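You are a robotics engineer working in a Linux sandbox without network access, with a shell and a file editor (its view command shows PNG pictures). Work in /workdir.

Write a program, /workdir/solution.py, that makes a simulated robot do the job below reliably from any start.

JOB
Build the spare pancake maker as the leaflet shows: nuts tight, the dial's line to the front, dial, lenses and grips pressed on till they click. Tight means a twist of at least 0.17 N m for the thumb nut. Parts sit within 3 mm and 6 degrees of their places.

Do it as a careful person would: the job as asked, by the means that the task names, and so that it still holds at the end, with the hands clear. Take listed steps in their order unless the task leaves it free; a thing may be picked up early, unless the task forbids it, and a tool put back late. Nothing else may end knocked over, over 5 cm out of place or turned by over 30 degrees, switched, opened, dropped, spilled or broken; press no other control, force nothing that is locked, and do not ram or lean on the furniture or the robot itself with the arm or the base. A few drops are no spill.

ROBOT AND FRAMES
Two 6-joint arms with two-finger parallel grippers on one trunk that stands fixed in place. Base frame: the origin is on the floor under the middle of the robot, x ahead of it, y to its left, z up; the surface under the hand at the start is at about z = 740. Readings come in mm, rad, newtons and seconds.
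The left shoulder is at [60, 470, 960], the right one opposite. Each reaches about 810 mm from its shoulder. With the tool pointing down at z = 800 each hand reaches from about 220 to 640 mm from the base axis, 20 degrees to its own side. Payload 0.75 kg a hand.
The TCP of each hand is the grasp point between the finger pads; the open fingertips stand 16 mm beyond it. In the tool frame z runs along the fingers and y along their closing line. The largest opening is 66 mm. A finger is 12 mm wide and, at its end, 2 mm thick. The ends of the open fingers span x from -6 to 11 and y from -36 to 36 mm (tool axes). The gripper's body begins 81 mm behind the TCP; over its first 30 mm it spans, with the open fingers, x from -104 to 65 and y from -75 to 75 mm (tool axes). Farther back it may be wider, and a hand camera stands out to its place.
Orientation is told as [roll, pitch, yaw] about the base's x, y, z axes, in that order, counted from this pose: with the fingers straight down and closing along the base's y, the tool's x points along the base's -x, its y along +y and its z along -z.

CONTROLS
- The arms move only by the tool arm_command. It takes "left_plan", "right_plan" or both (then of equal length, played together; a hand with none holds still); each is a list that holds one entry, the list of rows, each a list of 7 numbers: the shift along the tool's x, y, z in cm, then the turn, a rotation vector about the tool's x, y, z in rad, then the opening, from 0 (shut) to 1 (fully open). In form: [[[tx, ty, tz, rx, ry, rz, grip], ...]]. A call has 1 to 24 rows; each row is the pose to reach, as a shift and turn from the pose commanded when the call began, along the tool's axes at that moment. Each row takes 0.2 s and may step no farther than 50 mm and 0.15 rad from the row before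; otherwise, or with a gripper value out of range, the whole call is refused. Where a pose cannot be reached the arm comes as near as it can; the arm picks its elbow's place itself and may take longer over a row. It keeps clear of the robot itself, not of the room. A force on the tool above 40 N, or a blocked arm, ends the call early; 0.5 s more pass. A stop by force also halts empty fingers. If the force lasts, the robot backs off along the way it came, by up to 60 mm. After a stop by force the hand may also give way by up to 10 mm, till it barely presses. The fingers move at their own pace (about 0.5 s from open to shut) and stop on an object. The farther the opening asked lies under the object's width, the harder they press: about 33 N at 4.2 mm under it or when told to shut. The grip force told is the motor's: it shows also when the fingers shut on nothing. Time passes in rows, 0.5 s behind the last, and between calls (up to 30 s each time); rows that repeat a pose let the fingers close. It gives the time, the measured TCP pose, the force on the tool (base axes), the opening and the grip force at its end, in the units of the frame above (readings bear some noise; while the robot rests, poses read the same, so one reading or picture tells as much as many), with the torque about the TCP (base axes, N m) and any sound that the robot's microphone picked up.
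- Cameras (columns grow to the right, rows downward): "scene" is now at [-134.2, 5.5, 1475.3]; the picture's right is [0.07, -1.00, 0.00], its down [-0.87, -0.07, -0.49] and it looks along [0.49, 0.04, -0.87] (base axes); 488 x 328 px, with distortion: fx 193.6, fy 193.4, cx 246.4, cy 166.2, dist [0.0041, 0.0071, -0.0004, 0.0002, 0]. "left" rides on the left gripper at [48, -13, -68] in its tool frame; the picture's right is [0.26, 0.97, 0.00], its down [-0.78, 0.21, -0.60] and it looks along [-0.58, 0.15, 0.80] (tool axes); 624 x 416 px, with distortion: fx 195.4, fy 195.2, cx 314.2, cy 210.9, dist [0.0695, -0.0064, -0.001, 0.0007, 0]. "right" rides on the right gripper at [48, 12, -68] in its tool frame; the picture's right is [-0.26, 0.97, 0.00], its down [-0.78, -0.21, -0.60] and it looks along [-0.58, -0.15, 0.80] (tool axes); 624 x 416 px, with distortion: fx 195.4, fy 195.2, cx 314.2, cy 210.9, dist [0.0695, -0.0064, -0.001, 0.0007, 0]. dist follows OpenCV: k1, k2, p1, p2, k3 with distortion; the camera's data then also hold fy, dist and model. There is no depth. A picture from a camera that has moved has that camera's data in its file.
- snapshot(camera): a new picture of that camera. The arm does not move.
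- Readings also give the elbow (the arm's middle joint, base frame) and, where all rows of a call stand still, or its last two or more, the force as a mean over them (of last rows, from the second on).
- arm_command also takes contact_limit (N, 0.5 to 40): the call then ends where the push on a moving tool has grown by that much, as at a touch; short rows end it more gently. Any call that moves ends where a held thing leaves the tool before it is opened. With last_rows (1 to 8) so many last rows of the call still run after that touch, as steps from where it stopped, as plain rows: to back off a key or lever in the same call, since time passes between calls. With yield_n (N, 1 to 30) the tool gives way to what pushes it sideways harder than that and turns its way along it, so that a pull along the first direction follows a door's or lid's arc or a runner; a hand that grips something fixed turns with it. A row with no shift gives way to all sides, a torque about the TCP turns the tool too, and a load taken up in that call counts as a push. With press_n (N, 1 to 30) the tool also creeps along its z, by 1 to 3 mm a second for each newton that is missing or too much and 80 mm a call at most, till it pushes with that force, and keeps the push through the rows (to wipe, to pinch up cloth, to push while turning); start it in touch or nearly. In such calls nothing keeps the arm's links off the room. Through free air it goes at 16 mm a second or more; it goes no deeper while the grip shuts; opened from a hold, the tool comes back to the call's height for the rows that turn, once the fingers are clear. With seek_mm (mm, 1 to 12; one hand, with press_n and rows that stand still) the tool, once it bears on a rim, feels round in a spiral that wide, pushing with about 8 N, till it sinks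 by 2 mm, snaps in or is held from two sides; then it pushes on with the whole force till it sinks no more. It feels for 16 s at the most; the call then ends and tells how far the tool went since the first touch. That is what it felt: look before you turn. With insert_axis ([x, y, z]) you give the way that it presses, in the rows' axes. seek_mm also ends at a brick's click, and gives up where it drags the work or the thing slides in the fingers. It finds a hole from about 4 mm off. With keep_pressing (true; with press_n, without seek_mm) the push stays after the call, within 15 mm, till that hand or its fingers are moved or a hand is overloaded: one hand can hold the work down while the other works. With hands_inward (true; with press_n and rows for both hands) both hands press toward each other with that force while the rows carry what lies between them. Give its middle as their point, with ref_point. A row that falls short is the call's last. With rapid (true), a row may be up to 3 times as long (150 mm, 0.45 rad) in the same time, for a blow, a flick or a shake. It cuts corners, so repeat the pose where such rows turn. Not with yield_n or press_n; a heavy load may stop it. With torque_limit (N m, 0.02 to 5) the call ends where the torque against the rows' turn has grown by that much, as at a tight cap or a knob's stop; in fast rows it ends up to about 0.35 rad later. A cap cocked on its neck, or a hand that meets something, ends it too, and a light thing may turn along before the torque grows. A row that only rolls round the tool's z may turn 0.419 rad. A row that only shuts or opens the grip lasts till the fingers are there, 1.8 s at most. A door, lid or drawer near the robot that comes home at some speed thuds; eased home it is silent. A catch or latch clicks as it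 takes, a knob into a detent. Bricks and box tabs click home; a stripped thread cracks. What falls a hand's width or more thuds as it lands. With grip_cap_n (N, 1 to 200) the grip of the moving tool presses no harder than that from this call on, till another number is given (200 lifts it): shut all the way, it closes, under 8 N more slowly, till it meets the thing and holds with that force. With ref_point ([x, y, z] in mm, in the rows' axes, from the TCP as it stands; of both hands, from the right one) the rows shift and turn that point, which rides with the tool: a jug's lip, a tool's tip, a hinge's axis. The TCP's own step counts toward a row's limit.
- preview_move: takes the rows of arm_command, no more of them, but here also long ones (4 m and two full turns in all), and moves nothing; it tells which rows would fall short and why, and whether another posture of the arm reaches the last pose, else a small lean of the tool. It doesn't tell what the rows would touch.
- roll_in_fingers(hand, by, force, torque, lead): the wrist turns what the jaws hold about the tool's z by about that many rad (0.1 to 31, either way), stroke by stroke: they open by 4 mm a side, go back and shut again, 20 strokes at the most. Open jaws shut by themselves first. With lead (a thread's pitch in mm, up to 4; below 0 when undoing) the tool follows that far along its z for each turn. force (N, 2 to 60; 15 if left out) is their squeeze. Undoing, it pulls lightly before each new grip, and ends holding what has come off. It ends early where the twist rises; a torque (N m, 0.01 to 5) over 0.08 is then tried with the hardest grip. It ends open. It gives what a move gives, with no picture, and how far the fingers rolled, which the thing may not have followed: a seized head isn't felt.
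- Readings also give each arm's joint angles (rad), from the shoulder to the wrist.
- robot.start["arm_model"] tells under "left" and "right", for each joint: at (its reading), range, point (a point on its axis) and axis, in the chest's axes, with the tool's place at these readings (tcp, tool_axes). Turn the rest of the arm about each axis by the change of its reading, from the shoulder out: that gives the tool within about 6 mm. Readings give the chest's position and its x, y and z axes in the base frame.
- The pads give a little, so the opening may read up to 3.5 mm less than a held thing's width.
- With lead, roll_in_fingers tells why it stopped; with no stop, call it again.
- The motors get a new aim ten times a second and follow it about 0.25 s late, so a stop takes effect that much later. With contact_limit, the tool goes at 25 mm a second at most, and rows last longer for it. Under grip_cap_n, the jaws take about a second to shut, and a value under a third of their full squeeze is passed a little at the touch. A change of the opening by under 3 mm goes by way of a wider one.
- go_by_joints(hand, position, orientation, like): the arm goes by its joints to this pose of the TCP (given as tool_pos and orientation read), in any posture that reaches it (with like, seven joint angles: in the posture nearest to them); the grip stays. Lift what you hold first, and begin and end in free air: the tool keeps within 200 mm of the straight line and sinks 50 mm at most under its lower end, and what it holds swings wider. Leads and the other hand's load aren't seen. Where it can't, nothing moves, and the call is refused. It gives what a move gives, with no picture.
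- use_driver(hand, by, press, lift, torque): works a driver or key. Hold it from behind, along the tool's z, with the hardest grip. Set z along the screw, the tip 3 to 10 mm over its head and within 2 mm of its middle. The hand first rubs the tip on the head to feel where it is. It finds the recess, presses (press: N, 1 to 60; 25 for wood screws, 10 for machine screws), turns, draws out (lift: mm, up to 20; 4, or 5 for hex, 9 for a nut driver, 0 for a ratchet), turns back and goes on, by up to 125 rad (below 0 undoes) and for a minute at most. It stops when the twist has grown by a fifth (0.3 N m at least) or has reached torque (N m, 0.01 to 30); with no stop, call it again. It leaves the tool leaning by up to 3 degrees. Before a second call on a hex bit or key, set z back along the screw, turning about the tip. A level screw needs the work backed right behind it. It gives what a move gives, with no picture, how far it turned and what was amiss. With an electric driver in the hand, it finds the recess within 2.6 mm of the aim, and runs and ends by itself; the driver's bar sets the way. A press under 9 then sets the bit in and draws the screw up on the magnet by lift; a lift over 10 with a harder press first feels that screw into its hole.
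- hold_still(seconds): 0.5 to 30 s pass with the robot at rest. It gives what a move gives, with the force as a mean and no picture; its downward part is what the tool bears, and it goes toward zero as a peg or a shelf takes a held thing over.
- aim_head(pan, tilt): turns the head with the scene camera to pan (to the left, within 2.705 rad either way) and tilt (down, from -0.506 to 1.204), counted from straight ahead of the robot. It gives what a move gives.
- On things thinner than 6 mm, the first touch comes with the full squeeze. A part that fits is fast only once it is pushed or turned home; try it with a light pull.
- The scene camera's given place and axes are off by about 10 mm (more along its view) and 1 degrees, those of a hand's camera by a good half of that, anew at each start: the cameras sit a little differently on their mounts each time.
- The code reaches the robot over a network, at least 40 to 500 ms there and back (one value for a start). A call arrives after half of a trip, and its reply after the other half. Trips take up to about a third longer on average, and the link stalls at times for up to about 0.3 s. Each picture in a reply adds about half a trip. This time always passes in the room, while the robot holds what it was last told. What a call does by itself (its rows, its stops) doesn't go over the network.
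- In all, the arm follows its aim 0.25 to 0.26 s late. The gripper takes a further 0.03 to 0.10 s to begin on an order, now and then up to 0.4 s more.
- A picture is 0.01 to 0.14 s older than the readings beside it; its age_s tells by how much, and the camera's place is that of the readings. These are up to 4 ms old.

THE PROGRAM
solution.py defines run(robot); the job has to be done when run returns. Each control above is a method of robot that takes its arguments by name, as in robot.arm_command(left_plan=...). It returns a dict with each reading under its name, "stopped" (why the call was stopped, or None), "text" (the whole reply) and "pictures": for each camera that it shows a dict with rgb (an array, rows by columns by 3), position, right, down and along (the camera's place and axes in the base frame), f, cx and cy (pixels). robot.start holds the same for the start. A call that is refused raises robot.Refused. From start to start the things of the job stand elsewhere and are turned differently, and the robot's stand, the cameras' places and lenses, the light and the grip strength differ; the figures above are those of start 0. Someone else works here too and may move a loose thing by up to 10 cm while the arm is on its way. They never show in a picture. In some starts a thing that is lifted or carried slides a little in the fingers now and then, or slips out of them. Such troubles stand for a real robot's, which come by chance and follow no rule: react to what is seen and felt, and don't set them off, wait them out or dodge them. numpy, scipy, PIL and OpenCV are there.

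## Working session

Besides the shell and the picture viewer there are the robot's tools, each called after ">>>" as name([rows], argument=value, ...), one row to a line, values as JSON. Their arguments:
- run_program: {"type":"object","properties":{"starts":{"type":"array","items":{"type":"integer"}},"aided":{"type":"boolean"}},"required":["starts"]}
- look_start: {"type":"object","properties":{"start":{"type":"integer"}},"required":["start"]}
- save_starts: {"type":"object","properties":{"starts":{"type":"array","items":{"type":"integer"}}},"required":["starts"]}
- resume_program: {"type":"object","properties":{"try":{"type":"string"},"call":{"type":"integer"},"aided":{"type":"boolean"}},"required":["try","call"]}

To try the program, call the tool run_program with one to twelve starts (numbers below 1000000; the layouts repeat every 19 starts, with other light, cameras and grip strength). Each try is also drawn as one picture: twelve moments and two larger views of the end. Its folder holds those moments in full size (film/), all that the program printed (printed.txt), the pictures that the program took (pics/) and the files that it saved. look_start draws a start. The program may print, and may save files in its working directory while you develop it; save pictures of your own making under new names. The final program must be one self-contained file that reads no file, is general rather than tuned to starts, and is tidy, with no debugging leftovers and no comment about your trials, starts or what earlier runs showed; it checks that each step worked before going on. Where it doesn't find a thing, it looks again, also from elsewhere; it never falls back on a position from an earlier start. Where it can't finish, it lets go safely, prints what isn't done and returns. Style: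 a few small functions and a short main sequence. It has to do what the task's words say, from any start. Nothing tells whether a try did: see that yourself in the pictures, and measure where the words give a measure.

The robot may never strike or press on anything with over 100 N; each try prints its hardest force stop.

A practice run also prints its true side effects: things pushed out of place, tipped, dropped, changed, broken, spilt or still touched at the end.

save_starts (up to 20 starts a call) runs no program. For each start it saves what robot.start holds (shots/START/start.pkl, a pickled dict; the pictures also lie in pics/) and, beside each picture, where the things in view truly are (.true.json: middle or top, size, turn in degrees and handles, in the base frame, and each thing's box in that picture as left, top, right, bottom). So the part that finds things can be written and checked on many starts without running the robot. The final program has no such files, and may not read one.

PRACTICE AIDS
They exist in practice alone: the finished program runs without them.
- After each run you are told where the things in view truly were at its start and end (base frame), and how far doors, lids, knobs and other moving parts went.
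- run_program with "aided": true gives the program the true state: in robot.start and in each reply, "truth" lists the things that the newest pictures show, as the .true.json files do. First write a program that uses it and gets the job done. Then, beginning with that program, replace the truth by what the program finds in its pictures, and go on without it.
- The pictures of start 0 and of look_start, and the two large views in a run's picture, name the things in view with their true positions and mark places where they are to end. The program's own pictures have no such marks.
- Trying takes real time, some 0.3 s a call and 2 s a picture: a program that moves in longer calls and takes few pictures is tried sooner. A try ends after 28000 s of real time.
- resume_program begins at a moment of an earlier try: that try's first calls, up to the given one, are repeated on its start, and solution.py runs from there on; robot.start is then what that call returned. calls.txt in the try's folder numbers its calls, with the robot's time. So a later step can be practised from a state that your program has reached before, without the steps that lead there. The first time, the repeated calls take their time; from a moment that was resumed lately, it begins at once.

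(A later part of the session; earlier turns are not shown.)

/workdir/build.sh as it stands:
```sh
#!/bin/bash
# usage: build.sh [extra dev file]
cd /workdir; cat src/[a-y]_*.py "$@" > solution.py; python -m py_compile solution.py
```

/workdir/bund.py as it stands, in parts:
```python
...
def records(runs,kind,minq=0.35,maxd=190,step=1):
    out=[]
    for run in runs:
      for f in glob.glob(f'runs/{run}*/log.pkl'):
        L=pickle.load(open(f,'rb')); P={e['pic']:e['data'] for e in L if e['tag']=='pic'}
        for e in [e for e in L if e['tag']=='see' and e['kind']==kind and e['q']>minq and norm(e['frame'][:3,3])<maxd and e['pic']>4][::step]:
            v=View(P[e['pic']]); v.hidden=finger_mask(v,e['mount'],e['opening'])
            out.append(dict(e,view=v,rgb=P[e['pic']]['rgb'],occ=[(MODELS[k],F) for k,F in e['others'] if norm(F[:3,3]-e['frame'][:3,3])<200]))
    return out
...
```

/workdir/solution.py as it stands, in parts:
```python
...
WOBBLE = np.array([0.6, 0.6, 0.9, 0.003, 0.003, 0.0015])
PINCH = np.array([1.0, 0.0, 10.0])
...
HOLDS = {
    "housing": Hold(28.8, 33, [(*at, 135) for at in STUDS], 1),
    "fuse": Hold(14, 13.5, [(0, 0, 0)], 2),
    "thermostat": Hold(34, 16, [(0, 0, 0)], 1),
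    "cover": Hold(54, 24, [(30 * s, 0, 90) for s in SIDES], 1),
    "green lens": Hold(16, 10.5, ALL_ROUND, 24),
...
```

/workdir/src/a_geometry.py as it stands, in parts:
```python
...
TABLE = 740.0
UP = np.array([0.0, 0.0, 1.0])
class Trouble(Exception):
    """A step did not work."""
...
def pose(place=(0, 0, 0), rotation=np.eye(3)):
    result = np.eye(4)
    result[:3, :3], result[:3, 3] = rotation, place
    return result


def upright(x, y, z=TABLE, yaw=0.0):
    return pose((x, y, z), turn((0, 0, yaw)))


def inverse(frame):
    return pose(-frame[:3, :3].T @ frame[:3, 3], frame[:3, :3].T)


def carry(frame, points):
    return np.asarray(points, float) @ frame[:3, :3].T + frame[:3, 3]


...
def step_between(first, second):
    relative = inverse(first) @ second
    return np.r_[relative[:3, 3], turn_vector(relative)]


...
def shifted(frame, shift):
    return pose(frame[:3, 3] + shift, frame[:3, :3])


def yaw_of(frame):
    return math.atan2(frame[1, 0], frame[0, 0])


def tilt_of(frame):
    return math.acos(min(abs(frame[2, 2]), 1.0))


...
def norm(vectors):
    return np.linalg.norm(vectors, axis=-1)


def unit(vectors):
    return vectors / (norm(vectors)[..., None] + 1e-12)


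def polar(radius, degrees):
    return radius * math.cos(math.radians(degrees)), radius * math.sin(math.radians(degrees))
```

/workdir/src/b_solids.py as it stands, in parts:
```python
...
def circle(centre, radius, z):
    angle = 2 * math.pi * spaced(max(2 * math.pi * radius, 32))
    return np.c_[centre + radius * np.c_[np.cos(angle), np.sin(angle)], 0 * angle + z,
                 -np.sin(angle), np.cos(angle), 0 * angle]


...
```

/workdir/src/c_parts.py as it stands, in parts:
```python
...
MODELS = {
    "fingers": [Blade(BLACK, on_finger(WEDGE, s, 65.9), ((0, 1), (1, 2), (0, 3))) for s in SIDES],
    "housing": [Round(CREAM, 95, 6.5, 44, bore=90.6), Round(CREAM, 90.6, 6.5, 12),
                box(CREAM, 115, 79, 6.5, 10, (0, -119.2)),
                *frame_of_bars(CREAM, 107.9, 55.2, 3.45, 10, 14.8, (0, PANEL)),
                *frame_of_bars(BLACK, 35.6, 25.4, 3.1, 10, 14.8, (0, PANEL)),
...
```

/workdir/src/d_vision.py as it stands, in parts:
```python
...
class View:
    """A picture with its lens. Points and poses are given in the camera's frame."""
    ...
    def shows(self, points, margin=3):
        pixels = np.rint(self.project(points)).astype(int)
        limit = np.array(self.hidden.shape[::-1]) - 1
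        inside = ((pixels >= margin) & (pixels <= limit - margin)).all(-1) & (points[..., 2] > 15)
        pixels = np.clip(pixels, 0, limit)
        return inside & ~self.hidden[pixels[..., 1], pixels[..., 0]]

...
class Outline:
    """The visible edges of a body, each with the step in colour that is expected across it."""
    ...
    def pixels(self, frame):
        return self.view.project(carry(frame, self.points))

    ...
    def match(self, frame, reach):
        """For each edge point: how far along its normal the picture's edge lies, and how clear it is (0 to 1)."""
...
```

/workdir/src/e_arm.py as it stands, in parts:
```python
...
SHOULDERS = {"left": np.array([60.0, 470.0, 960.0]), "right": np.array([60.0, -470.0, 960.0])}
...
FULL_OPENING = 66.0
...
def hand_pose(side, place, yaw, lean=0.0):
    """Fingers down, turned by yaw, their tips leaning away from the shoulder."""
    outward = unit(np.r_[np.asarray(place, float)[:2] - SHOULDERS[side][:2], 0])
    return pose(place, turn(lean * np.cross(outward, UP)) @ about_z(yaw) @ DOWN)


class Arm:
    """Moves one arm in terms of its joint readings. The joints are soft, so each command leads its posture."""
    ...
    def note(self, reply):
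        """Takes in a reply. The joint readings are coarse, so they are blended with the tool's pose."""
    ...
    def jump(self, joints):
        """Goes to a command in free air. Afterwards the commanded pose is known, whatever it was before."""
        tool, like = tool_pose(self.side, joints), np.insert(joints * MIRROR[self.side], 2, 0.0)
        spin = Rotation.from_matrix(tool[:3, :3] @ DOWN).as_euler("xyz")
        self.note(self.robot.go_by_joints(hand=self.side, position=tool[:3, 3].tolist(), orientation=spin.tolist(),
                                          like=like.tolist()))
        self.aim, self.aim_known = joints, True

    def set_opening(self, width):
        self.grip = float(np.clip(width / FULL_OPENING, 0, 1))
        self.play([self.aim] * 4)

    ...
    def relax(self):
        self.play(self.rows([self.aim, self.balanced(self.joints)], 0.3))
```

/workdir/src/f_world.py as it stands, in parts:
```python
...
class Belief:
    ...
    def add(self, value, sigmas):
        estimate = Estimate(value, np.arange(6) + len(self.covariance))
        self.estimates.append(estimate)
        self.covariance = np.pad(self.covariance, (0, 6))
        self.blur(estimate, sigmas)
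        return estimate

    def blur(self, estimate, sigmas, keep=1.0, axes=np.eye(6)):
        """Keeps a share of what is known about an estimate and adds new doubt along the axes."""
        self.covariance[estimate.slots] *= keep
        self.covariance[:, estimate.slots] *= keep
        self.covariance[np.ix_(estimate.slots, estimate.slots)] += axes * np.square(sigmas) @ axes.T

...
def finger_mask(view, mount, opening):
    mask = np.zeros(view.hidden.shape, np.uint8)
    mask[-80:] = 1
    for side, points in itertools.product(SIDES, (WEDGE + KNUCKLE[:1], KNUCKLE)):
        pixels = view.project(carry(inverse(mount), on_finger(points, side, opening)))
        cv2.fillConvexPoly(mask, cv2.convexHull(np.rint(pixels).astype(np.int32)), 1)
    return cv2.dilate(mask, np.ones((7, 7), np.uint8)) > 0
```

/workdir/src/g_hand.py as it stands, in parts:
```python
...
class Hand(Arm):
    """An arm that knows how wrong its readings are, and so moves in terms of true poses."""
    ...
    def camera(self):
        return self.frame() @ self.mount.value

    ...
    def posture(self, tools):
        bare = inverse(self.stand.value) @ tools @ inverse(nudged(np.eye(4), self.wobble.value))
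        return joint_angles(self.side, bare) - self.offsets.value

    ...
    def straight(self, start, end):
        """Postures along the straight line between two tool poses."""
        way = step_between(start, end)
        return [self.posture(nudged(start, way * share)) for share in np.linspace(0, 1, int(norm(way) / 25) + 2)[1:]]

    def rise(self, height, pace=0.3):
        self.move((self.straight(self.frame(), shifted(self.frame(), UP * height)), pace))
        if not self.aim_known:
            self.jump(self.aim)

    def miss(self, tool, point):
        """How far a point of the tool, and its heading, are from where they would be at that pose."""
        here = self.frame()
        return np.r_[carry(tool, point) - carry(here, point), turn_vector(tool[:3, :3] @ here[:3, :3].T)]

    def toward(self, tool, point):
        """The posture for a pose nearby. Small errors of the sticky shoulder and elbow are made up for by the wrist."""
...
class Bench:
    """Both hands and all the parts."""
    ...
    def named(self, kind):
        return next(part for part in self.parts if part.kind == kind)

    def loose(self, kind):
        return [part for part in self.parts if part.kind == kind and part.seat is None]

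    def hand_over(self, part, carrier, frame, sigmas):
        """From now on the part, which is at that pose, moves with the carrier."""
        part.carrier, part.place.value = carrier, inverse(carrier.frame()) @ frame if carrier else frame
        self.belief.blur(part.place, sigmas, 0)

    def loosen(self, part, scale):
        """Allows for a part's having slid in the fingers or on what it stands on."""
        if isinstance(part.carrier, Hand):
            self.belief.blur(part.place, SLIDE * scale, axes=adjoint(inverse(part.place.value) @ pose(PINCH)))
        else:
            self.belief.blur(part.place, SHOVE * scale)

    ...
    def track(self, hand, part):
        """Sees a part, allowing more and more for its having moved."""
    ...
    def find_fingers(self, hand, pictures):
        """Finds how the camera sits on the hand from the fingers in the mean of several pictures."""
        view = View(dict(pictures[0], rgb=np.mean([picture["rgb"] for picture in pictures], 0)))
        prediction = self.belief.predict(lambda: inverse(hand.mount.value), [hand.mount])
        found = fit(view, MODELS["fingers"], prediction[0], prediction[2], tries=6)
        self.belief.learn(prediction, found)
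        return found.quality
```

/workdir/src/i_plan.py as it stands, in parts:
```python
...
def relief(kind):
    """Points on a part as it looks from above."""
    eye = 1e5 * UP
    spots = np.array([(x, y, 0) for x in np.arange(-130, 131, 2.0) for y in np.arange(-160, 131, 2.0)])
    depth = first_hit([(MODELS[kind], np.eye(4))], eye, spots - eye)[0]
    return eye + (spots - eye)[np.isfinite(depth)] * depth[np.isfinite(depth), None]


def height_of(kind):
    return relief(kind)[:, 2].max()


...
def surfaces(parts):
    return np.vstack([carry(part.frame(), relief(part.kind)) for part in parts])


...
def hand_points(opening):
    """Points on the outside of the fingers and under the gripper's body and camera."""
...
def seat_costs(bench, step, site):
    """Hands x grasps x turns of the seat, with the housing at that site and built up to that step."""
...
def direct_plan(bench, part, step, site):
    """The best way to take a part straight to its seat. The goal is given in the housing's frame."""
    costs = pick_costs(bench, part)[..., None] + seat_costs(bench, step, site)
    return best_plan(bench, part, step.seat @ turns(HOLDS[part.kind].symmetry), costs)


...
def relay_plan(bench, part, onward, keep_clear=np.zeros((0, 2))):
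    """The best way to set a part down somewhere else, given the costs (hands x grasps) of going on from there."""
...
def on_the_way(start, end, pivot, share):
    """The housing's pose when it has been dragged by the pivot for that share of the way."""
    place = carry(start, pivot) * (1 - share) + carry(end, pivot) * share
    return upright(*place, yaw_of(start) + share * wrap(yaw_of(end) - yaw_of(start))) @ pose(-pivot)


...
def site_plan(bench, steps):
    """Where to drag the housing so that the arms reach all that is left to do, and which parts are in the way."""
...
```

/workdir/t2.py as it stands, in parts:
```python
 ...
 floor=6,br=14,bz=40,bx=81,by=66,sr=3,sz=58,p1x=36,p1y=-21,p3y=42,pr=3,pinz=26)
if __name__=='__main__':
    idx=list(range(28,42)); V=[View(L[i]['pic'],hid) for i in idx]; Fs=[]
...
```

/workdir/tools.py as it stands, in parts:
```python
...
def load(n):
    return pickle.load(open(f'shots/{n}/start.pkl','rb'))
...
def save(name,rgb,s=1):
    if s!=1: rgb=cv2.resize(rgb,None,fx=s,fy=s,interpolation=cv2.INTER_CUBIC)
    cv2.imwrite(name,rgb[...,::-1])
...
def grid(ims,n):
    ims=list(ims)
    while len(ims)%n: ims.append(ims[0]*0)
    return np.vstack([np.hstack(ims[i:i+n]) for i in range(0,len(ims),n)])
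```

View /workdir/v/a.png

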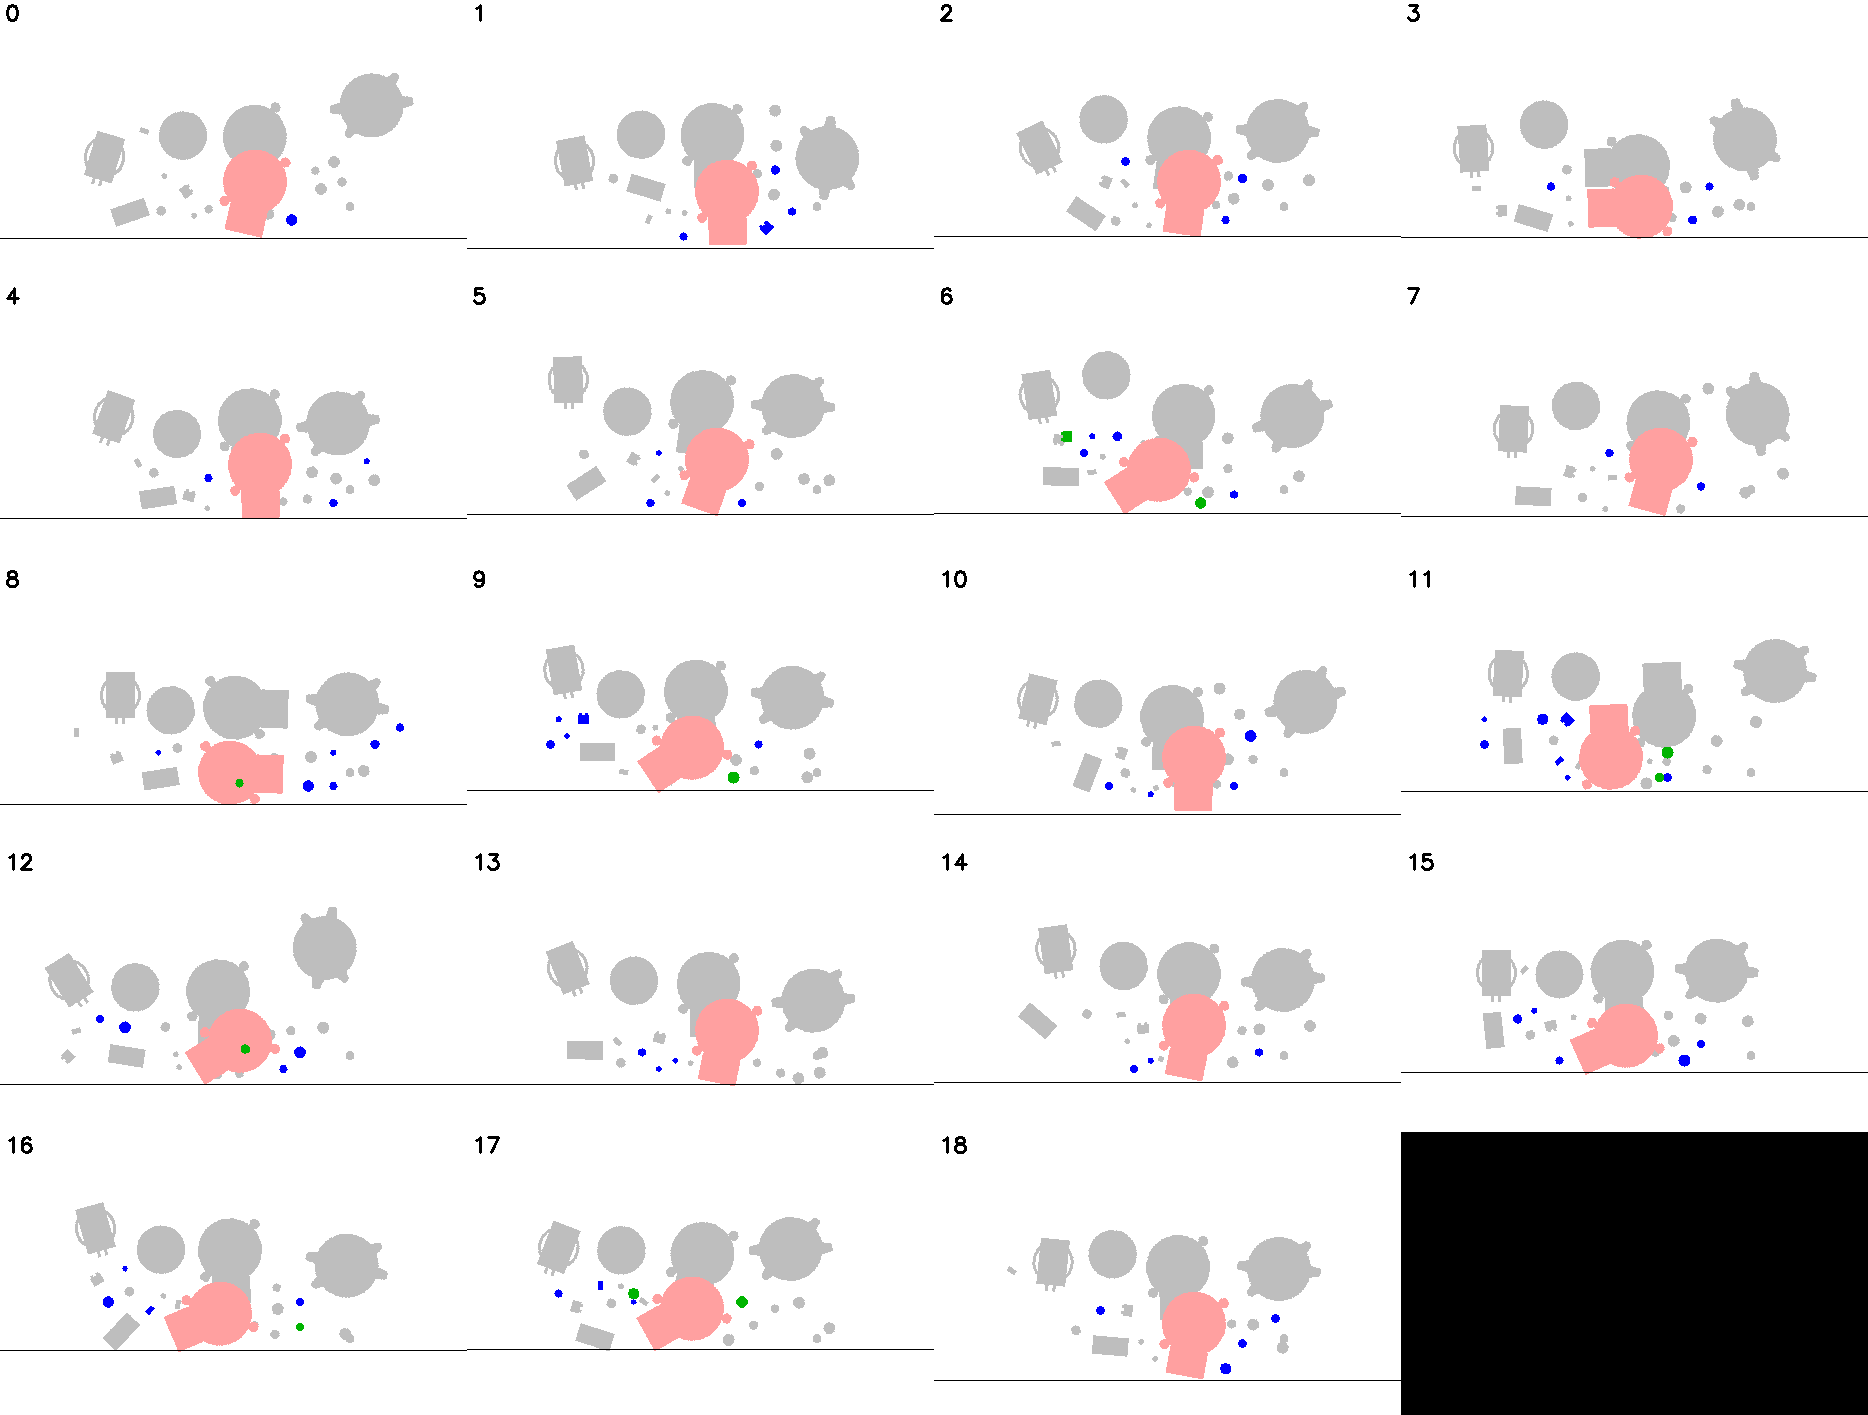

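```bash
cd /workdir && export OMP_NUM_THREADS=1 && cat > src/j_moves.py <<'E'


# ---------------------------------------------------------------- taking, carrying and setting down

def lowest_point(hand, tool):
    points = hand_points(FULL_OPENING)
    if hand.held:
        points = np.vstack([points, carry(hand.held.place.value, relief(hand.held.kind)[::7] * (1, 1, 0))])
    return carry(tool, points)[:, 2].min()


def travel(bench, hand, tool):
    """Goes up, across over all the parts, and down to the pose."""
    for other in bench.hands:
        if other is not hand and abs(other.frame()[1, 3]) < 380 + 0.5 * abs(tool[1, 3]) * (other.frame()[1, 3] * tool[1, 3] > 0):
            park(bench, other)
    cruise = surfaces([part for part in bench.parts if part is not hand.held])[:, 2].max() + 18
    way = [hand.frame(joints) for joints in np.linspace(hand.joints, hand.posture(tool), 10)]
    way = [shifted(frame, UP * max(cruise - lowest_point(hand, frame), 0)) for frame in way]
    if not hand.aim_known:
        hand.rise(way[0][2, 3] - hand.frame()[2, 3])
    pace = 0.4 if hand.weight else 0.7 if hand.held else 1.0
    hand.move((hand.straight(hand.frame(), way[0]), pace / 2), ([hand.posture(frame) for frame in way[1:]], pace),
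              (hand.straight(way[-1], tool), pace / 2))


def park(bench, hand):
    """Takes the hand out of the other one's way."""
    hand.rise(max(TABLE + 130 - hand.frame()[2, 3], 0), 0.6)
    hand.move(([hand.posture(hand_pose(hand.side, SHOULDERS[hand.side] + (300, 0, -20), 0))], 1.0))


def grasp(bench, plan):
    """Closes the hand on a part, looking twice on the way down."""
    hand, part, hold = plan.hand, plan.part, HOLDS[plan.part.kind]
    planned, clear = part.frame(), min(height_of(part.kind) - hold.height, 16) + 6

    def over(height):
        return shifted(part.frame() @ plan.grasp, UP * height)
    hand.grip = min((hold.width + 16) / FULL_OPENING, 1.0)
    travel(bench, hand, over(clear + 40))
    hand.look()
    bench.track(hand, part)
    if norm(step_between(planned, part.frame()) * (1, 1, 1, 0, 0, 40)) > 15:
        raise Trouble(f"the {part.kind} has been moved")
    hand.settle(over(clear + 6), within=2.0)
    hand.look()
    bench.track(hand, part)
    hand.settle(over(clear + 4), within=2.5)
    hand.move((hand.straight(hand.frame(), over(0)), 0.25))
    hand.settle(over(0), within=1.0)
    hand.set_opening(0)
    if not hold.width - 4 < hand.opening < hold.width + 2:
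        let_go(hand, hold.width)
        raise Trouble(f"the fingers missed the {part.kind}")
    aside = carry(inverse(hand.frame()) @ over(0), PINCH)[1] * hand.frame()[:3, 1]
    bench.hand_over(part, hand, shifted(part.frame(), -aside), (0.6, 0.6, 0.5, 0.008, 0.008, 0.025))
    hand.held = part


def pick(bench, plan):
    """Lifts a part and sees how it sits in the fingers."""
    grasp(bench, plan)
    hand, part = plan.hand, plan.part
    hand.weight, hand.weight_at = HOLDS[part.kind].weight, part.place.value[:3, 3]
    hand.rise(30, 0.25)
    hand.look()
    bench.loosen(part, 0.5)
    bench.track(hand, part)


def let_go(hand, width):
    hand.held, hand.weight = None, 0.0
    hand.relax()
    hand.set_opening(width + 12)
    hand.rise(40)


def holding(hand, frame):
    """The tool pose that brings the held part to a pose, and the point of the tool that the part stands on."""
    return frame @ inverse(hand.held.place.value), hand.held.place.value[:3, 3]


def put_down(bench, hand, goal):
    """Stands the held part on a flat place."""
    part = hand.held
    travel(bench, hand, holding(hand, shifted(goal, UP * 25))[0])
    hand.look()
    bench.loosen(part, 1)
    bench.track(hand, part)
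    hand.settle(*holding(hand, shifted(goal, UP * 4)), within=3)
    hand.tap(*holding(hand, goal), 3)
    frame = part.frame()
    bench.hand_over(part, None, upright(*frame[:2, 3], goal[2, 3], yaw_of(frame)), (1, 1, 0.2, 0.002, 0.002, 0.04))
    let_go(hand, HOLDS[part.kind].width)
    hand.look()
    bench.track(hand, part)


def relay(bench, plan):
    if plan.cost > 4 * HARD:
        raise Trouble(f"the {plan.part.kind} is out of reach")
    pick(bench, plan)
    put_down(bench, plan.hand, plan.goal)


def drag_housing(bench, plan):
    """Slides the housing to the plan's goal by one of its bosses."""
    hand, housing = plan.hand, plan.part
    grasp(bench, plan)
    start, pivot = housing.frame(), carry(plan.grasp, PINCH) * (1, 1, 0)
    way = step_between(start, plan.goal)
    for share in np.linspace(0, 1, int(norm(way[:3]) / 30 + abs(way[5]) / 0.25) + 2)[1:]:
        hand.bias_doubt += 0.01 ** 2
        hand.move((hand.straight(hand.frame(), holding(hand, on_the_way(start, plan.goal, pivot, share))[0]), 0.15))
        frame = housing.frame()
        bench.hand_over(housing, None, upright(*frame[:2, 3], TABLE, yaw_of(frame)), (4, 4, 1, 0.01, 0.01, 0.06))
        hand.look()
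        bench.track(hand, housing)
        bench.hand_over(housing, hand, housing.frame(), (1, 1, 1, 0.01, 0.01, 0.01))
    frame = housing.frame()
    bench.hand_over(housing, None, upright(*frame[:2, 3], TABLE, yaw_of(frame)), (3, 3, 0.2, 0.001, 0.001, 0.03))
    hand.bias[:] = 0
    let_go(hand, HOLDS["housing"].width)
    hand.look()
    bench.track(hand, housing)


# ---------------------------------------------------------------- fitting a part

NUDGES = [(0, 0), (0, 0), (1.1, 0), (-1.1, 0), (0, 1.1), (0, -1.1), (2, 0), (-2, 0), (1.2, 1.4), (-1.2, -1.4),
          (1.2, -1.4), (-1.2, 1.4)]


def seat_frame(bench, step, seat):
    """Where a seat is now; it goes with the part that it is on."""
    base = bench.named(step.base)
    return base.frame() @ (seat if base.seat is None else inverse(base.seat) @ seat)


def check_view(bench, hand, step, slide):
    """Looks at the housing and the held part."""
    hand.look()
    bench.loosen(bench.named("housing"), 0.3)
    bench.track(hand, bench.named("housing"))
    if step.base != "housing":
        bench.see(hand, bench.named(step.base), 1, 25)
    if hand.held:
        bench.loosen(hand.held, slide)
        bench.track(hand, hand.held)


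def lower(bench, hand, step, seat):
    """Lowers the held part through its gates. Where it catches, it is lifted and tried a little to one side."""
    def at(height, nudge=(0, 0)):
        ahead = unit(hand.camera()[:3, 2] * (1, 1, 0))
        return holding(hand, shifted(seat_frame(bench, step, seat), UP * height + nudge[0] * ahead
                                     + nudge[1] * np.cross(UP, ahead)))

    def height():
        return -hand.miss(*at(0))[2]
    travel(bench, hand, at(step.gates[0] + 25)[0])
    check_view(bench, hand, step, 1)
    for gate in step.gates:
        for nudge in NUDGES:
            hand.settle(*at(gate + 3), within=1.0)
            check_view(bench, hand, step, 0.3)
            hand.settle(*at(gate + 2.5, nudge), within=0.8, tries=2)
            hand.tap(*at(gate, nudge), 4.5)
            if height() < gate - 2.4:
                break
        else:
            raise Trouble(f"the {step.kind} does not go in")
    while height() > 3:
        before = height()
        hand.move(([hand.toward(*at(max(before - 7, -1)))], 0.15), learn=False)
        if height() > before - 1.5:
            break
    return height


def press_home(hand, step):
    """Presses the held part onto its seat; one that clicks, ever harder till it does."""
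    hand.weight, point = 0.0, hand.held.place.value[:3, 3]
    for force in (4, 8, 12, 17, 23) if step.finish == "click" else (3,):
        hand.press(force, point)
        if "snap" in hand.heard:
            return
    if step.finish == "click":
        raise Trouble(f"the {step.kind} did not click")


def screw_down(bench, hand):
    """Turns the held nut on till it is tight."""
    hand.press(3, PINCH)
    for _ in range(4):
        reply = bench.robot.roll_in_fingers(hand=hand.side, by=15, force=15, torque=0.25, lead=2)
        hand.note(reply)
        hand.aim, hand.aim_known, hand.grip = hand.joints, False, hand.opening / FULL_OPENING
        if "tight" in reply["text"]:
            return


def fit_part(bench, plan, step):
    """Takes a part to its seat and checks that it is there."""
    hand, part, housing = plan.hand, plan.part, bench.named("housing")
    pick(bench, plan)
    hand.heard = ""
    lower(bench, hand, step, plan.goal)
    if step.finish == "screw":
        screw_down(bench, hand)
    else:
        press_home(hand, step)
    bench.hand_over(part, housing, seat_frame(bench, step, step.seat), (0.8, 0.8, 1.5, 0.02, 0.02, 0.02))
    let_go(hand, HOLDS[part.kind].width)
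    check_view(bench, hand, step, 0)
    bench.track(hand, part)
    part.seat = step.seat
E
cat > src/k_main.py <<'E'


# ---------------------------------------------------------------- the job

def move_housing(bench, steps):
    """Clears the way and drags the housing to where the arms reach all that is left to do."""
    plan, blockers, discs = site_plan(bench, steps)
    way = np.vstack([disc[:2] + [polar(disc[2] * share, degrees) for degrees in range(0, 360, 15) for share in (0.4, 1)]
                     for disc in discs])
    for part in blockers:
        step = [step for step in steps if step.kind == part.kind][bench.loose(part.kind).index(part)]
        relay(bench, relay_plan(bench, part, seat_costs(bench, step, plan.goal).min(2), way))
    drag_housing(bench, plan)


def assemble(bench, steps):
    """Does the first of the steps."""
    step = steps[0]
    for _ in range(6):
        site = bench.named("housing").frame()
        plan = min((direct_plan(bench, part, step, site) for part in bench.loose(step.kind)), key=lambda p: p.cost)
        if plan.cost < HARD:
            return fit_part(bench, plan, step)
        onward = seat_costs(bench, step, site).min(2)
        relay(bench, min((relay_plan(bench, part, onward) for part in bench.loose(step.kind)), key=lambda p: p.cost))
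    raise Trouble(f"the {step.kind} could not be fitted")
E
cat > x/lib.py <<'E'

import pickle, time, os, traceback, zlib
np.set_printoptions(suppress=True,linewidth=200,precision=1)
START=int(os.getcwd().split('start')[-1].split('_')[0]) if 'start' in os.getcwd() else 0
EDGE=[235,205,240,238,245,255,258,250,235,278,205,275,245,243,250,280,295,298,205]
NAMES={'pancake maker housing':('housing',(0,32)),'thermostat':('thermostat',(0,-3.5)),'heat fuse':('fuse',(0,0)),'control cover':('cover',(0,0)),'heat shield':('shield',(0,0)),'insulator':('insulator',(0,0)),'heating element':('element',(0,12.5)),'hot plate':('plate',(0,0)),'heat dial':('dial',(0,0)),'red lens':('red lens',(0,0)),'green lens':('green lens',(0,0)),'thumb nut':('nut',(0,0)),'handle grip':('grip',(0,0))}
def true_parts(truths):
    out=[]
    for t in truths or []:
        if t['name'] in NAMES:
            k,off=NAMES[t['name']]; F=upright(*t['centre'][:2],t['foot_top_z'][0],np.radians(t['yaw']))@upright(*off,0)
            if not any(k==a and norm(F[:3,3]-b[:3,3])<3 for a,b in out): out.append((k,F))
    return out
class Spy:
    def __init__(s,robot): s.r=robot; s.start=robot.start; s.Refused=robot.Refused; s.n=0; s.pics=0; s.truth=robot.start.get('truth'); s.t=0; s.log=[]; s.f=open('trace.txt','w'); s.g=open('log.pkl','wb'); s.t0=time.time()
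    def say(s,*a): print(f'[{s.n} p{s.pics} {s.t:.0f}s]',*a,file=s.f,flush=True)
    def keep(s,**k): pickle.dump(k,s.g); s.g.flush()
    def __getattr__(s,name):
        def call(**k):
            r=getattr(s.r,name)(**k); s.n+=1; s.t=r.get('t',s.t)
            if name=='snapshot': s.pics+=1; s.truth=r.get('truth'); s.pic=r['pictures'][k['camera']]
            odd=[l for l in r['text'].split('\n') if not l.startswith(('left_','right_','t:','chest','head','left joints','right joints'))]
            if odd and name!='snapshot': s.say('  <',name,odd,r['stopped'])
            return r
        return call
def rel_truth(spy,kind,near=None):
    T=true_parts(spy.truth); H=[F for k,F in T if k=='housing']
    tl=[t['tilt'] for t in spy.truth or [] if NAMES.get(t['name'],('',))[0]==kind]
    R=[((inverse(H[0])@F)[:3,3],round(math.degrees(yaw_of(inverse(H[0])@F))),t) for (k,F),t in zip([x for x in T if x[0]==kind],tl)] if H else []
    return min(R,key=lambda r:norm(r[0]-near)) if R and near is not None else R
def instrument(spy):
    global fit
    fit0=fit; last=[None]
    def fit2(view,solids,expected,spread,*a,**k):
        f=fit0(view,solids,expected,spread,*a,**k); last[0]=(expected,spread,f); return f
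    fit=fit2
    see=Bench.see
    def see2(b,hand,part,*a,**k):
        others=[(o.kind,inverse(hand.camera())@o.frame()) for o in b.parts if o is not part and norm(o.frame()[:2,3]-part.frame()[:2,3])<200]
        ok=see(b,hand,part,*a,**k); e,s,f=last[0]; d=step_between(e,f.frame)
        spy.say('  see',part.kind,'ok' if ok else 'NO',f'q={f.quality:.2f} n={f.edges} chi={d@np.linalg.solve(s,d):.0f}',d[:3],np.degrees(d[3:]))
        spy.keep(tag='see',pic=spy.pics,h=hand.side,kind=part.kind,frame=f.frame,pred=e,spread=s,q=f.quality,ok=ok,mount=hand.mount.value,opening=hand.opening,others=others,held=part is hand.held,cam=hand.camera(),on=type(part.carrier).__name__)
        return ok
    Bench.see=see2
    look=Hand.look
    def look2(h):
        look(h); spy.keep(tag='pic',pic=spy.pics,h=h.side,data=dict(spy.pic,rgb=cv2.imencode('.png',spy.pic['rgb'])[1]),truth=spy.truth,joints=h.joints,opening=h.opening)
    Hand.look=look2
    move=Arm.move
    def move2(a,*legs,**k):
        q=a.joints.copy(); bias=a.bias.copy(); move(a,*legs,**k)
        spy.keep(tag='move',h=a.side,q=q,goal=legs[-1][0][-1],after=a.joints.copy(),bias=bias,n=spy.n,learn=k.get('learn',True),held=a.held and a.held.kind,aim=a.aim)
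    Arm.move=move2
    settle=Hand.settle
    def settle2(h,tool,point=PINCH,*r,**k):
        m=h.miss(tool,point); n0=spy.n; settle(h,tool,point,*r,**k); n=h.miss(tool,point); spy.say('    settle',spy.n-n0,m[:3],'->',n[:3],np.degrees(n[3:]),'bias',h.bias*1000)
    Hand.settle=settle2
    tap=Hand.tap
    def tap2(h,tool,point,depth):
        tap(h,tool,point,depth); spy.say('    TAP',h.miss(tool,point)[:3])
    Hand.tap=tap2
    press=Arm.press
    def press2(h,force,point):
        a=carry(h.frame(),point); press(h,force,point); spy.say('    press',force,carry(h.frame(),point)-a,'h',where(h),h.opening)
    Arm.press=press2
    def where(h):
        H=spy.bench.named('housing'); F=inverse(H.frame())@h.held.frame(); return F[:3,3],round(math.degrees(yaw_of(F)),1),round(math.degrees(tilt_of(F)),1)
    G=globals()
    def wrapf(name,after=None):
        f=G[name]
        def g(*a,**k):
            spy.say('==' if name in('fit_part','relay','drag_housing') else ' -',name,*[(x.part.kind,x.hand.side,round(x.cost,1),x.part.frame()[:3,3],'->',x.goal[:3,3],'lean',round(math.degrees(tilt_of(x.grasp)))) for x in a if isinstance(x,Plan) and name in('fit_part','relay','drag_housing')]); r=f(*a,**k)
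            if after: after(*a)
            return r
        G[name]=g
    def fitted(b,plan,step):
        p=plan.part.place.value; t=rel_truth(spy,plan.part.kind,step.seat[:3,3]); d=step_between(step.seat,p)
        spy.say('FINAL',step.kind,d[:3],np.degrees(d[3:]),'truth',t,f'wall {time.time()-spy.t0:.0f} cpu {time.process_time():.0f}')
    def viewed(b,h,step,*a):
        if h.held: w=where(h); spy.say('   at',*w,'truth',rel_truth(spy,step.kind,w[0]))
    wrapf('fit_part',fitted); wrapf('relay'); wrapf('drag_housing',lambda b,p:spy.say('housing',p.part.frame()[:3,3],math.degrees(yaw_of(p.part.frame())),math.degrees(yaw_of(p.goal))))
    wrapf('grasp',lambda b,p:spy.say('   opening',p.hand.opening)); wrapf('pick',lambda b,p:spy.say('   in hand',step_between(inverse(p.grasp),p.part.place.value)*(1,1,1,57,57,57),p.hand.opening)); wrapf('put_down'); wrapf('lower'); wrapf('let_go'); wrapf('check_view',viewed); wrapf('park')
def setup(robot):
    spy=Spy(robot); instrument(spy); b=spy.bench=Bench(spy); b.inside_table=lambda p:p[...,0]-EDGE[START%19]
    for h in b.hands: h.jump(h.posture(hand_pose(h.side,SHOULDERS[h.side]+(300,0,-20),0)))
    add_truth(b,robot.start['truth'])
    for h in b.hands: calibrate(spy,b,h); park(b,h)
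    return spy,b
def add_truth(b,truth):
    for k,F in true_parts(truth):
        if not any(p.kind==k and norm(p.frame()[:3,3]-F[:3,3])<15 for p in b.parts):
            b.add(k,F,(1.5,1.5,0.2,0.002,0.002,0.02))
            if k=='element': b.add('rest',shifted(F,-20*UP),[1]*6)
def calibrate(spy,b,h):
    s=1 if h.side=='left' else -1; pics=[]; views=[]
    for p,yaw in (((350,300,900),0.9),((330,250,960),0),((470,100,930),-1.2),((520,330,900),-2.4)):
        T=hand_pose(h.side,(p[0],s*p[1],p[2]),s*yaw); h.move(([h.posture(T)],1)); h.look(); pics.append(spy.pic); views.append((h.view,h.joints)); add_truth(b,spy.truth)
    spy.say('fingers',b.find_fingers(h,pics)); q=h.joints
    for v,j in views:
        h.view,h.joints=v,j; v.hidden=finger_mask(v,h.mount.value,65.9); b.belief.blur(h.wobble,WOBBLE,0); h.wobble.value=np.zeros(6)
        for k in ['housing','plate','cover','shield','insulator','thermostat','dial','fuse']:
            for p in b.parts:
                if p.kind==k and (v.shows((inverse(h.camera())@p.frame())[:3,3],10) or k=='housing'): b.see(h,p,6 if k=='housing' else 3,40)
    spy.say('offsets',np.degrees(h.offsets.value),h.stand.value[:3,3])
E
cat > x/e4.py <<'E'
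def run(robot):
    spy,b=setup(robot)
    SK={0:LEAFLET[:7],2:LEAFLET[6:11],7:LEAFLET[11:],16:[],14:LEAFLET[12:14]}[START]
    try:
        move_housing(b,LEAFLET); print('housing',b.named('housing').frame()[:3,3])
        for st in SK:
            try: assemble(b,[st]); print(st.kind,'ok',end='; ')
            except Trouble as e:
                print(st.kind,e); spy.say(traceback.format_exc())
                for h in b.hands:
                    if h.held:
                        p=h.held; b.hand_over(p,b.named('housing'),p.frame(),[1,1,1,.02,.02,.02]); p.seat=st.seat; let_go(h,HOLDS[p.kind].width)
        for h in b.hands: park(b,h)
    except Exception: print(traceback.format_exc()[-900:])
E
cat > show.py <<'E'
from dev import *
def read(f):
    L=[]; g=open(f,'rb')
    try:
        while True:
            e=pickle.load(g); L+= e if isinstance(e,list) else [e]
    except (EOFError,pickle.UnpicklingError): pass
    return L
def logs(run): return read(glob.glob(f'runs/{run.replace(":","_start")}/log.pkl')[0] if ':' in run else glob.glob(f'runs/{run}*/log.pkl')[0])
def picture(e):
    d=e['data']; return d if d['rgb'].ndim==3 else dict(d,rgb=cv2.imdecode(d['rgb'],1))
def panel(L,pic,kinds=None,s=3,size=(130,110),on=None,marks=True):
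    data=picture([e for e in L if e['tag']=='pic' and e['pic']==pic][0]); S=list({(e['kind'],e.get('held')):e for e in L if e['tag']=='see' and e['pic']==pic}.values())
    v=View(data)
    if S: v.hidden=finger_mask(v,S[0]['mount'],S[0]['opening'])
    im=cv2.resize(data['rgb'],None,fx=s,fy=s,interpolation=cv2.INTER_CUBIC); c=None
    for e in S:
        if kinds and e['kind'] not in kinds: continue
        o=Outline(v,MODELS[e['kind']],e['frame'],[(MODELS[k],F) for k,F in e['others']])
        if not len(o.points): continue
        px=o.pixels(e['frame']); off,cl=o.match(e['frame'],1.5)
        if e['kind']!='housing': c=(px.min(0)+px.max(0))/2
        for p,d,k in zip(px,off,cl):
            if marks: cv2.circle(im,tuple(np.rint(((p+0.5)*s-0.5)*16).astype(int)),14,(0,255,0) if k>0.2 and abs(d)<0.6 else (255,0,255),-1,cv2.LINE_AA,4)
    if c is None: c=np.array([314,230.])
    if size[0]>600: c=np.array([312,208.])
    im=cv2.getRectSubPix(im,(int(size[0]*s),int(size[1]*s)),(float(round(c[0]*s)),float(round(c[1]*s))))[::-1,::-1].copy()
    cv2.putText(im,str(pic),(3,14),0,0.5,(255,255,0)); return im
if __name__=='__main__':
    L=logs(sys.argv[1]); size=tuple(map(int,os.environ.get('SZ','130,110').split(',')))
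    save('v/a.png',grid([panel(L,abs(int(p)),marks=int(p)>0,size=size,s=float(os.environ.get('S',3))) for p in sys.argv[2:]],int(os.environ.get('N',4))))
E
./build.sh x/lib.py x/e4.py; df -h /workdir | tail -1
```

```text
/dev/vda        252G  2.4G   79G   3% /
```

>>> run_program(starts=[0,2,7,16], aided=true)

```text
start 0: the program ran to its end; ended at 91 s after 52 calls; force stops 0; side effects: pm base is still touched; picture: runs/016_start0/film.png
truly, at the start (base frame, mm): pancake maker housing middle [508.0, -20.0, 769.0], turned -80.0 degrees; thermostat middle [377.0, 190.0, 760.0], turned -145.0 degrees; heat fuse middle [557.0, 317.0, 748.0], turned -18.0 degrees; control cover middle [313.0, 360.0, 758.0], turned 109.0 degrees; heat shield middle [543.0, 201.0, 752.0], turned -102.0 degrees; insulator middle [464.0, -252.0, 753.0], turned 27.0 degrees; insulator middle [383.0, -213.0, 753.0], turned 105.0 degrees; insulator middle [309.0, -55.0, 753.0], turned 167.0 degrees; heating element middle [467.0, 440.0, 764.0], turned -107.0 degrees; hot plate middle [634.0, -365.0, 755.0], turned 96.0 degrees; heat dial middle [318.0, 266.0, 748.0], turned -73.0 degrees; red lens middle [422.0, 257.0, 748.0], turned -8.0 degrees; green lens middle [303.0, 167.0, 748.0], turned -110.0 degrees; thumb nut middle [322.0, 124.0, 747.0], turned 114.0 degrees; handle grip middle [404.0, -276.0, 757.0], turned -100.0 degrees; thumb nut middle [438.0, -196.0, 747.0], turned -64.0 degrees
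truly, at the end (base frame, mm): pancake maker housing middle [497.0, -14.0, 769.0], turned -82.0 degrees; thermostat middle [377.0, 190.0, 760.0], turned -145.0 degrees; heat fuse middle [557.0, 317.0, 748.0], turned -18.0 degrees; control cover middle [313.0, 360.0, 758.0], turned 109.0 degrees; heat shield middle [543.0, 201.0, 752.0], turned -102.0 degrees; insulator middle [464.0, -252.0, 753.0], turned 27.0 degrees; insulator middle [383.0, -213.0, 753.0], turned 105.0 degrees; insulator middle [290.0, -128.0, 753.0], turned 179.0 degrees; heating element middle [467.0, 440.0, 764.0], turned -107.0 degrees; hot plate middle [634.0, -365.0, 755.0], turned 96.0 degrees; heat dial middle [318.0, 266.0, 748.0], turned -73.0 degrees; thumb nut middle [322.0, 124.0, 747.0], turned 114.0 degrees; handle grip middle [404.0, -276.0, 757.0], turned -100.0 degrees; thumb nut middle [438.0, -196.0, 747.0], turned -64.0 degrees; handle grip middle [280.0, -243.0, 757.0], turned -63.0 degrees; leaflet middle [767.0, 142.0, 873.0], turned -89.0 degrees
, plan)
    ~~~~~~~~~~~~^^^^^^^^^^^^^
  File "solution.py", line 1417, in g
    spy.say('==' if name in('fit_part','relay','drag_housing') else ' -',name,*[(x.part.kind,x.hand.side,round(x.cost,1),x.part.frame()[:3,3],'->',x.goal[:3,3],'lean',round(math.degrees(tilt_of(x.grasp)))) for x in a if isinstance(x,Plan) and name in('fit_part','relay','drag_housing')]); r=f(*a,**k)
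                                                                                                                                                                                                                                                                                                   ~^^^^^^^^
  File "solution.py", line 1220, in drag_housing
    bench.track(hand, housing)
    ~~~~~~~~~~~^^^^^^^^^^^^^^^
  File "solution.py", line 839, in track
    raise Lost(part)
<run_path>.Lost: the housing is not where it was

start 2: the program ran to its end; ended at 188 s after 93 calls; force stops 0; side effects: pm base is still touched; picture: runs/016_start2/film.png
truly, at the start (base frame, mm): pancake maker housing middle [503.0, 19.0, 769.0], turned -98.0 degrees; thermostat middle [404.0, 236.0, 760.0], turned -22.0 degrees; heat fuse middle [400.0, 177.0, 748.0], turned 134.0 degrees; control cover middle [309.0, 294.0, 758.0], turned 56.0 degrees; heat shield middle [592.0, 241.0, 752.0], turned -83.0 degrees; insulator middle [354.0, -149.0, 753.0], turned 91.0 degrees; insulator middle [395.0, -252.0, 753.0], turned 145.0 degrees; insulator middle [409.0, -375.0, 753.0], turned 117.0 degrees; heating element middle [496.0, 428.0, 764.0], turned -64.0 degrees; hot plate middle [557.0, -281.0, 755.0], turned -92.0 degrees; heat dial middle [287.0, 205.0, 748.0], turned -91.0 degrees; red lens middle [334.0, 147.0, 748.0], turned -116.0 degrees; green lens middle [274.0, 105.0, 748.0], turned -97.0 degrees; thumb nut middle [314.0, -2.0, 747.0], turned -62.0 degrees; handle grip middle [422.0, -133.0, 757.0], turned -59.0 degrees; thumb nut middle [335.0, -96.0, 747.0], turned 179.0 degrees
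truly, at the end (base frame, mm): pancake maker housing middle [490.0, 23.0, 769.0], turned -95.0 degrees; thermostat middle [404.0, 236.0, 760.0], turned -22.0 degrees; heat fuse middle [400.0, 177.0, 748.0], turned 134.0 degrees; control cover middle [309.0, 294.0, 758.0], turned 56.0 degrees; heat shield middle [592.0, 241.0, 752.0], turned -83.0 degrees; insulator middle [354.0, -149.0, 753.0], turned 91.0 degrees; insulator middle [395.0, -252.0, 753.0], turned 145.0 degrees; insulator middle [409.0, -375.0, 753.0], turned 117.0 degrees; heating element middle [496.0, 428.0, 764.0], turned -64.0 degrees; hot plate middle [557.0, -281.0, 755.0], turned -92.0 degrees; heat dial middle [287.0, 205.0, 748.0], turned -91.0 degrees; green lens middle [274.0, 105.0, 748.0], turned -97.0 degrees; thumb nut middle [463.0, 177.0, 747.0], turned -45.0 degrees; handle grip middle [290.0, -153.0, 757.0], turned -45.0 degrees; thumb nut middle [414.0, -176.0, 747.0], turned 180.0 degrees; handle grip middle [286.0, -252.0, 757.0], turned -115.0 degrees
, plan)
    ~~~~~~~~~~~~^^^^^^^^^^^^^
  File "solution.py", line 1417, in g
    spy.say('==' if name in('fit_part','relay','drag_housing') else ' -',name,*[(x.part.kind,x.hand.side,round(x.cost,1),x.part.frame()[:3,3],'->',x.goal[:3,3],'lean',round(math.degrees(tilt_of(x.grasp)))) for x in a if isinstance(x,Plan) and name in('fit_part','relay','drag_housing')]); r=f(*a,**k)
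                                                                                                                                                                                                                                                                                                   ~^^^^^^^^
  File "solution.py", line 1220, in drag_housing
    bench.track(hand, housing)
    ~~~~~~~~~~~^^^^^^^^^^^^^^^
  File "solution.py", line 839, in track
    raise Lost(part)
<run_path>.Lost: the housing is not where it was

start 7: the program ran to its end; ended at 148 s after 75 calls; force stops 0; side effects: pm grip1 on the floor; pm base is still touched; picture: runs/016_start7/film.png
truly, at the start (base frame, mm): pancake maker housing middle [500.0, -20.0, 769.0], turned -94.0 degrees; thermostat middle [383.0, 242.0, 760.0], turned 162.0 degrees; heat fuse middle [366.0, 116.0, 748.0], turned -175.0 degrees; control cover middle [310.0, 353.0, 758.0], turned -93.0 degrees; heat shield middle [581.0, 225.0, 752.0], turned 64.0 degrees; insulator middle [321.0, -283.0, 753.0], turned 85.0 degrees; insulator middle [633.0, -172.0, 753.0], turned 162.0 degrees; insulator middle [378.0, -396.0, 753.0], turned 148.0 degrees; heating element middle [500.0, 413.0, 764.0], turned -93.0 degrees; hot plate middle [557.0, -320.0, 755.0], turned 5.0 degrees; heat dial middle [307.0, 206.0, 748.0], turned 135.0 degrees; red lens middle [272.0, 137.0, 748.0], turned 113.0 degrees; green lens middle [393.0, 175.0, 748.0], turned 4.0 degrees; thumb nut middle [331.0, 27.0, 747.0], turned -71.0 degrees; handle grip middle [272.0, -89.0, 757.0], turned -96.0 degrees; thumb nut middle [294.0, -38.0, 747.0], turned 64.0 degrees
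truly, at the end (base frame, mm): pancake maker housing middle [488.0, -13.0, 769.0], turned -94.0 degrees; thermostat middle [383.0, 242.0, 760.0], turned 162.0 degrees; heat fuse middle [366.0, 116.0, 748.0], turned -175.0 degrees; control cover middle [310.0, 353.0, 758.0], turned -93.0 degrees; heat shield middle [581.0, 225.0, 752.0], turned 64.0 degrees; insulator middle [321.0, -283.0, 753.0], turned 85.0 degrees; insulator middle [633.0, -172.0, 753.0], turned 162.0 degrees; insulator middle [378.0, -396.0, 753.0], turned 148.0 degrees; heating element middle [500.0, 413.0, 764.0], turned -93.0 degrees; hot plate middle [557.0, -320.0, 755.0], turned 5.0 degrees; heat dial middle [307.0, 206.0, 748.0], turned 135.0 degrees; red lens middle [272.0, 137.0, 748.0], turned 113.0 degrees; green lens middle [393.0, 175.0, 748.0], turned 4.0 degrees; thumb nut middle [436.0, 128.0, 747.0], turned -45.0 degrees; handle grip middle [272.0, -89.0, 757.0], turned -96.0 degrees; thumb nut middle [306.0, -165.0, 747.0], turned 45.0 degrees
, plan)
    ~~~~~~~~~~~~^^^^^^^^^^^^^
  File "solution.py", line 1417, in g
    spy.say('==' if name in('fit_part','relay','drag_housing') else ' -',name,*[(x.part.kind,x.hand.side,round(x.cost,1),x.part.frame()[:3,3],'->',x.goal[:3,3],'lean',round(math.degrees(tilt_of(x.grasp)))) for x in a if isinstance(x,Plan) and name in('fit_part','relay','drag_housing')]); r=f(*a,**k)
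                                                                                                                                                                                                                                                                                                   ~^^^^^^^^
  File "solution.py", line 1220, in drag_housing
    bench.track(hand, housing)
    ~~~~~~~~~~~^^^^^^^^^^^^^^^
  File "solution.py", line 839, in track
    raise Lost(part)
<run_path>.Lost: the housing is not where it was

start 16: the program ran to its end; ended at 58 s after 26 calls; force stops 0; side effects: none; picture: runs/016_start16/film.png
truly, at the start (base frame, mm): pancake maker housing middle [563.0, 59.0, 769.0], turned -88.0 degrees; thermostat middle [509.0, 460.0, 760.0], turned -59.0 degrees; heat fuse middle [433.0, 216.0, 748.0], turned 85.0 degrees; control cover middle [351.0, 386.0, 758.0], turned -44.0 degrees; heat shield middle [597.0, 267.0, 752.0], turned -101.0 degrees; insulator middle [366.0, 48.0, 753.0], turned 114.0 degrees; insulator middle [419.0, -83.0, 753.0], turned -119.0 degrees; insulator middle [344.0, -286.0, 753.0], turned 100.0 degrees; heating element middle [649.0, 460.0, 764.0], turned -74.0 degrees; hot plate middle [549.0, -290.0, 755.0], turned 76.0 degrees; heat dial middle [471.0, 362.0, 748.0], turned -93.0 degrees; red lens middle [458.0, 260.0, 748.0], turned 174.0 degrees; green lens middle [376.0, 108.0, 748.0], turned -106.0 degrees; thumb nut middle [483.0, -80.0, 747.0], turned 88.0 degrees; handle grip middle [343.0, -75.0, 757.0], turned -124.0 degrees; thumb nut middle [370.0, -13.0, 747.0], turned -104.0 degrees
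truly, at the end (base frame, mm): pancake maker housing middle [563.0, 59.0, 769.0], turned -88.0 degrees; thermostat middle [509.0, 460.0, 760.0], turned -59.0 degrees; heat fuse middle [433.0, 216.0, 748.0], turned 85.0 degrees; control cover middle [351.0, 386.0, 758.0], turned -44.0 degrees; heat shield middle [597.0, 267.0, 752.0], turned -101.0 degrees; insulator middle [366.0, 48.0, 753.0], turned 114.0 degrees; insulator middle [419.0, -83.0, 753.0], turned -119.0 degrees; insulator middle [344.0, -286.0, 753.0], turned 100.0 degrees; heating element middle [649.0, 460.0, 764.0], turned -74.0 degrees; hot plate middle [549.0, -290.0, 755.0], turned 76.0 degrees; heat dial middle [471.0, 362.0, 748.0], turned -93.0 degrees; green lens middle [376.0, 108.0, 748.0], turned -106.0 degrees; thumb nut middle [483.0, -80.0, 747.0], turned 88.0 degrees; handle grip middle [343.0, -75.0, 757.0], turned -124.0 degrees; thumb nut middle [370.0, -13.0, 747.0], turned -104.0 degrees; handle grip middle [345.0, -128.0, 757.0], turned -18.0 degrees
in pick
    grasp(bench, plan)
    ~~~~~^^^^^^^^^^^^^
  File "solution.py", line 1417, in g
    spy.say('==' if name in('fit_part','relay','drag_housing') else ' -',name,*[(x.part.kind,x.hand.side,round(x.cost,1),x.part.frame()[:3,3],'->',x.goal[:3,3],'lean',round(math.degrees(tilt_of(x.grasp)))) for x in a if isinstance(x,Plan) and name in('fit_part','relay','drag_housing')]); r=f(*a,**k)
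                                                                                                                                                                                                                                                                                                   ~^^^^^^^^
  File "solution.py", line 1149, in grasp
    bench.track(hand, part)
    ~~~~~~~~~~~^^^^^^^^^^^^
  File "solution.py", line 839, in track
    raise Lost(part)
<run_path>.Lost: the fuse is not where it was
```

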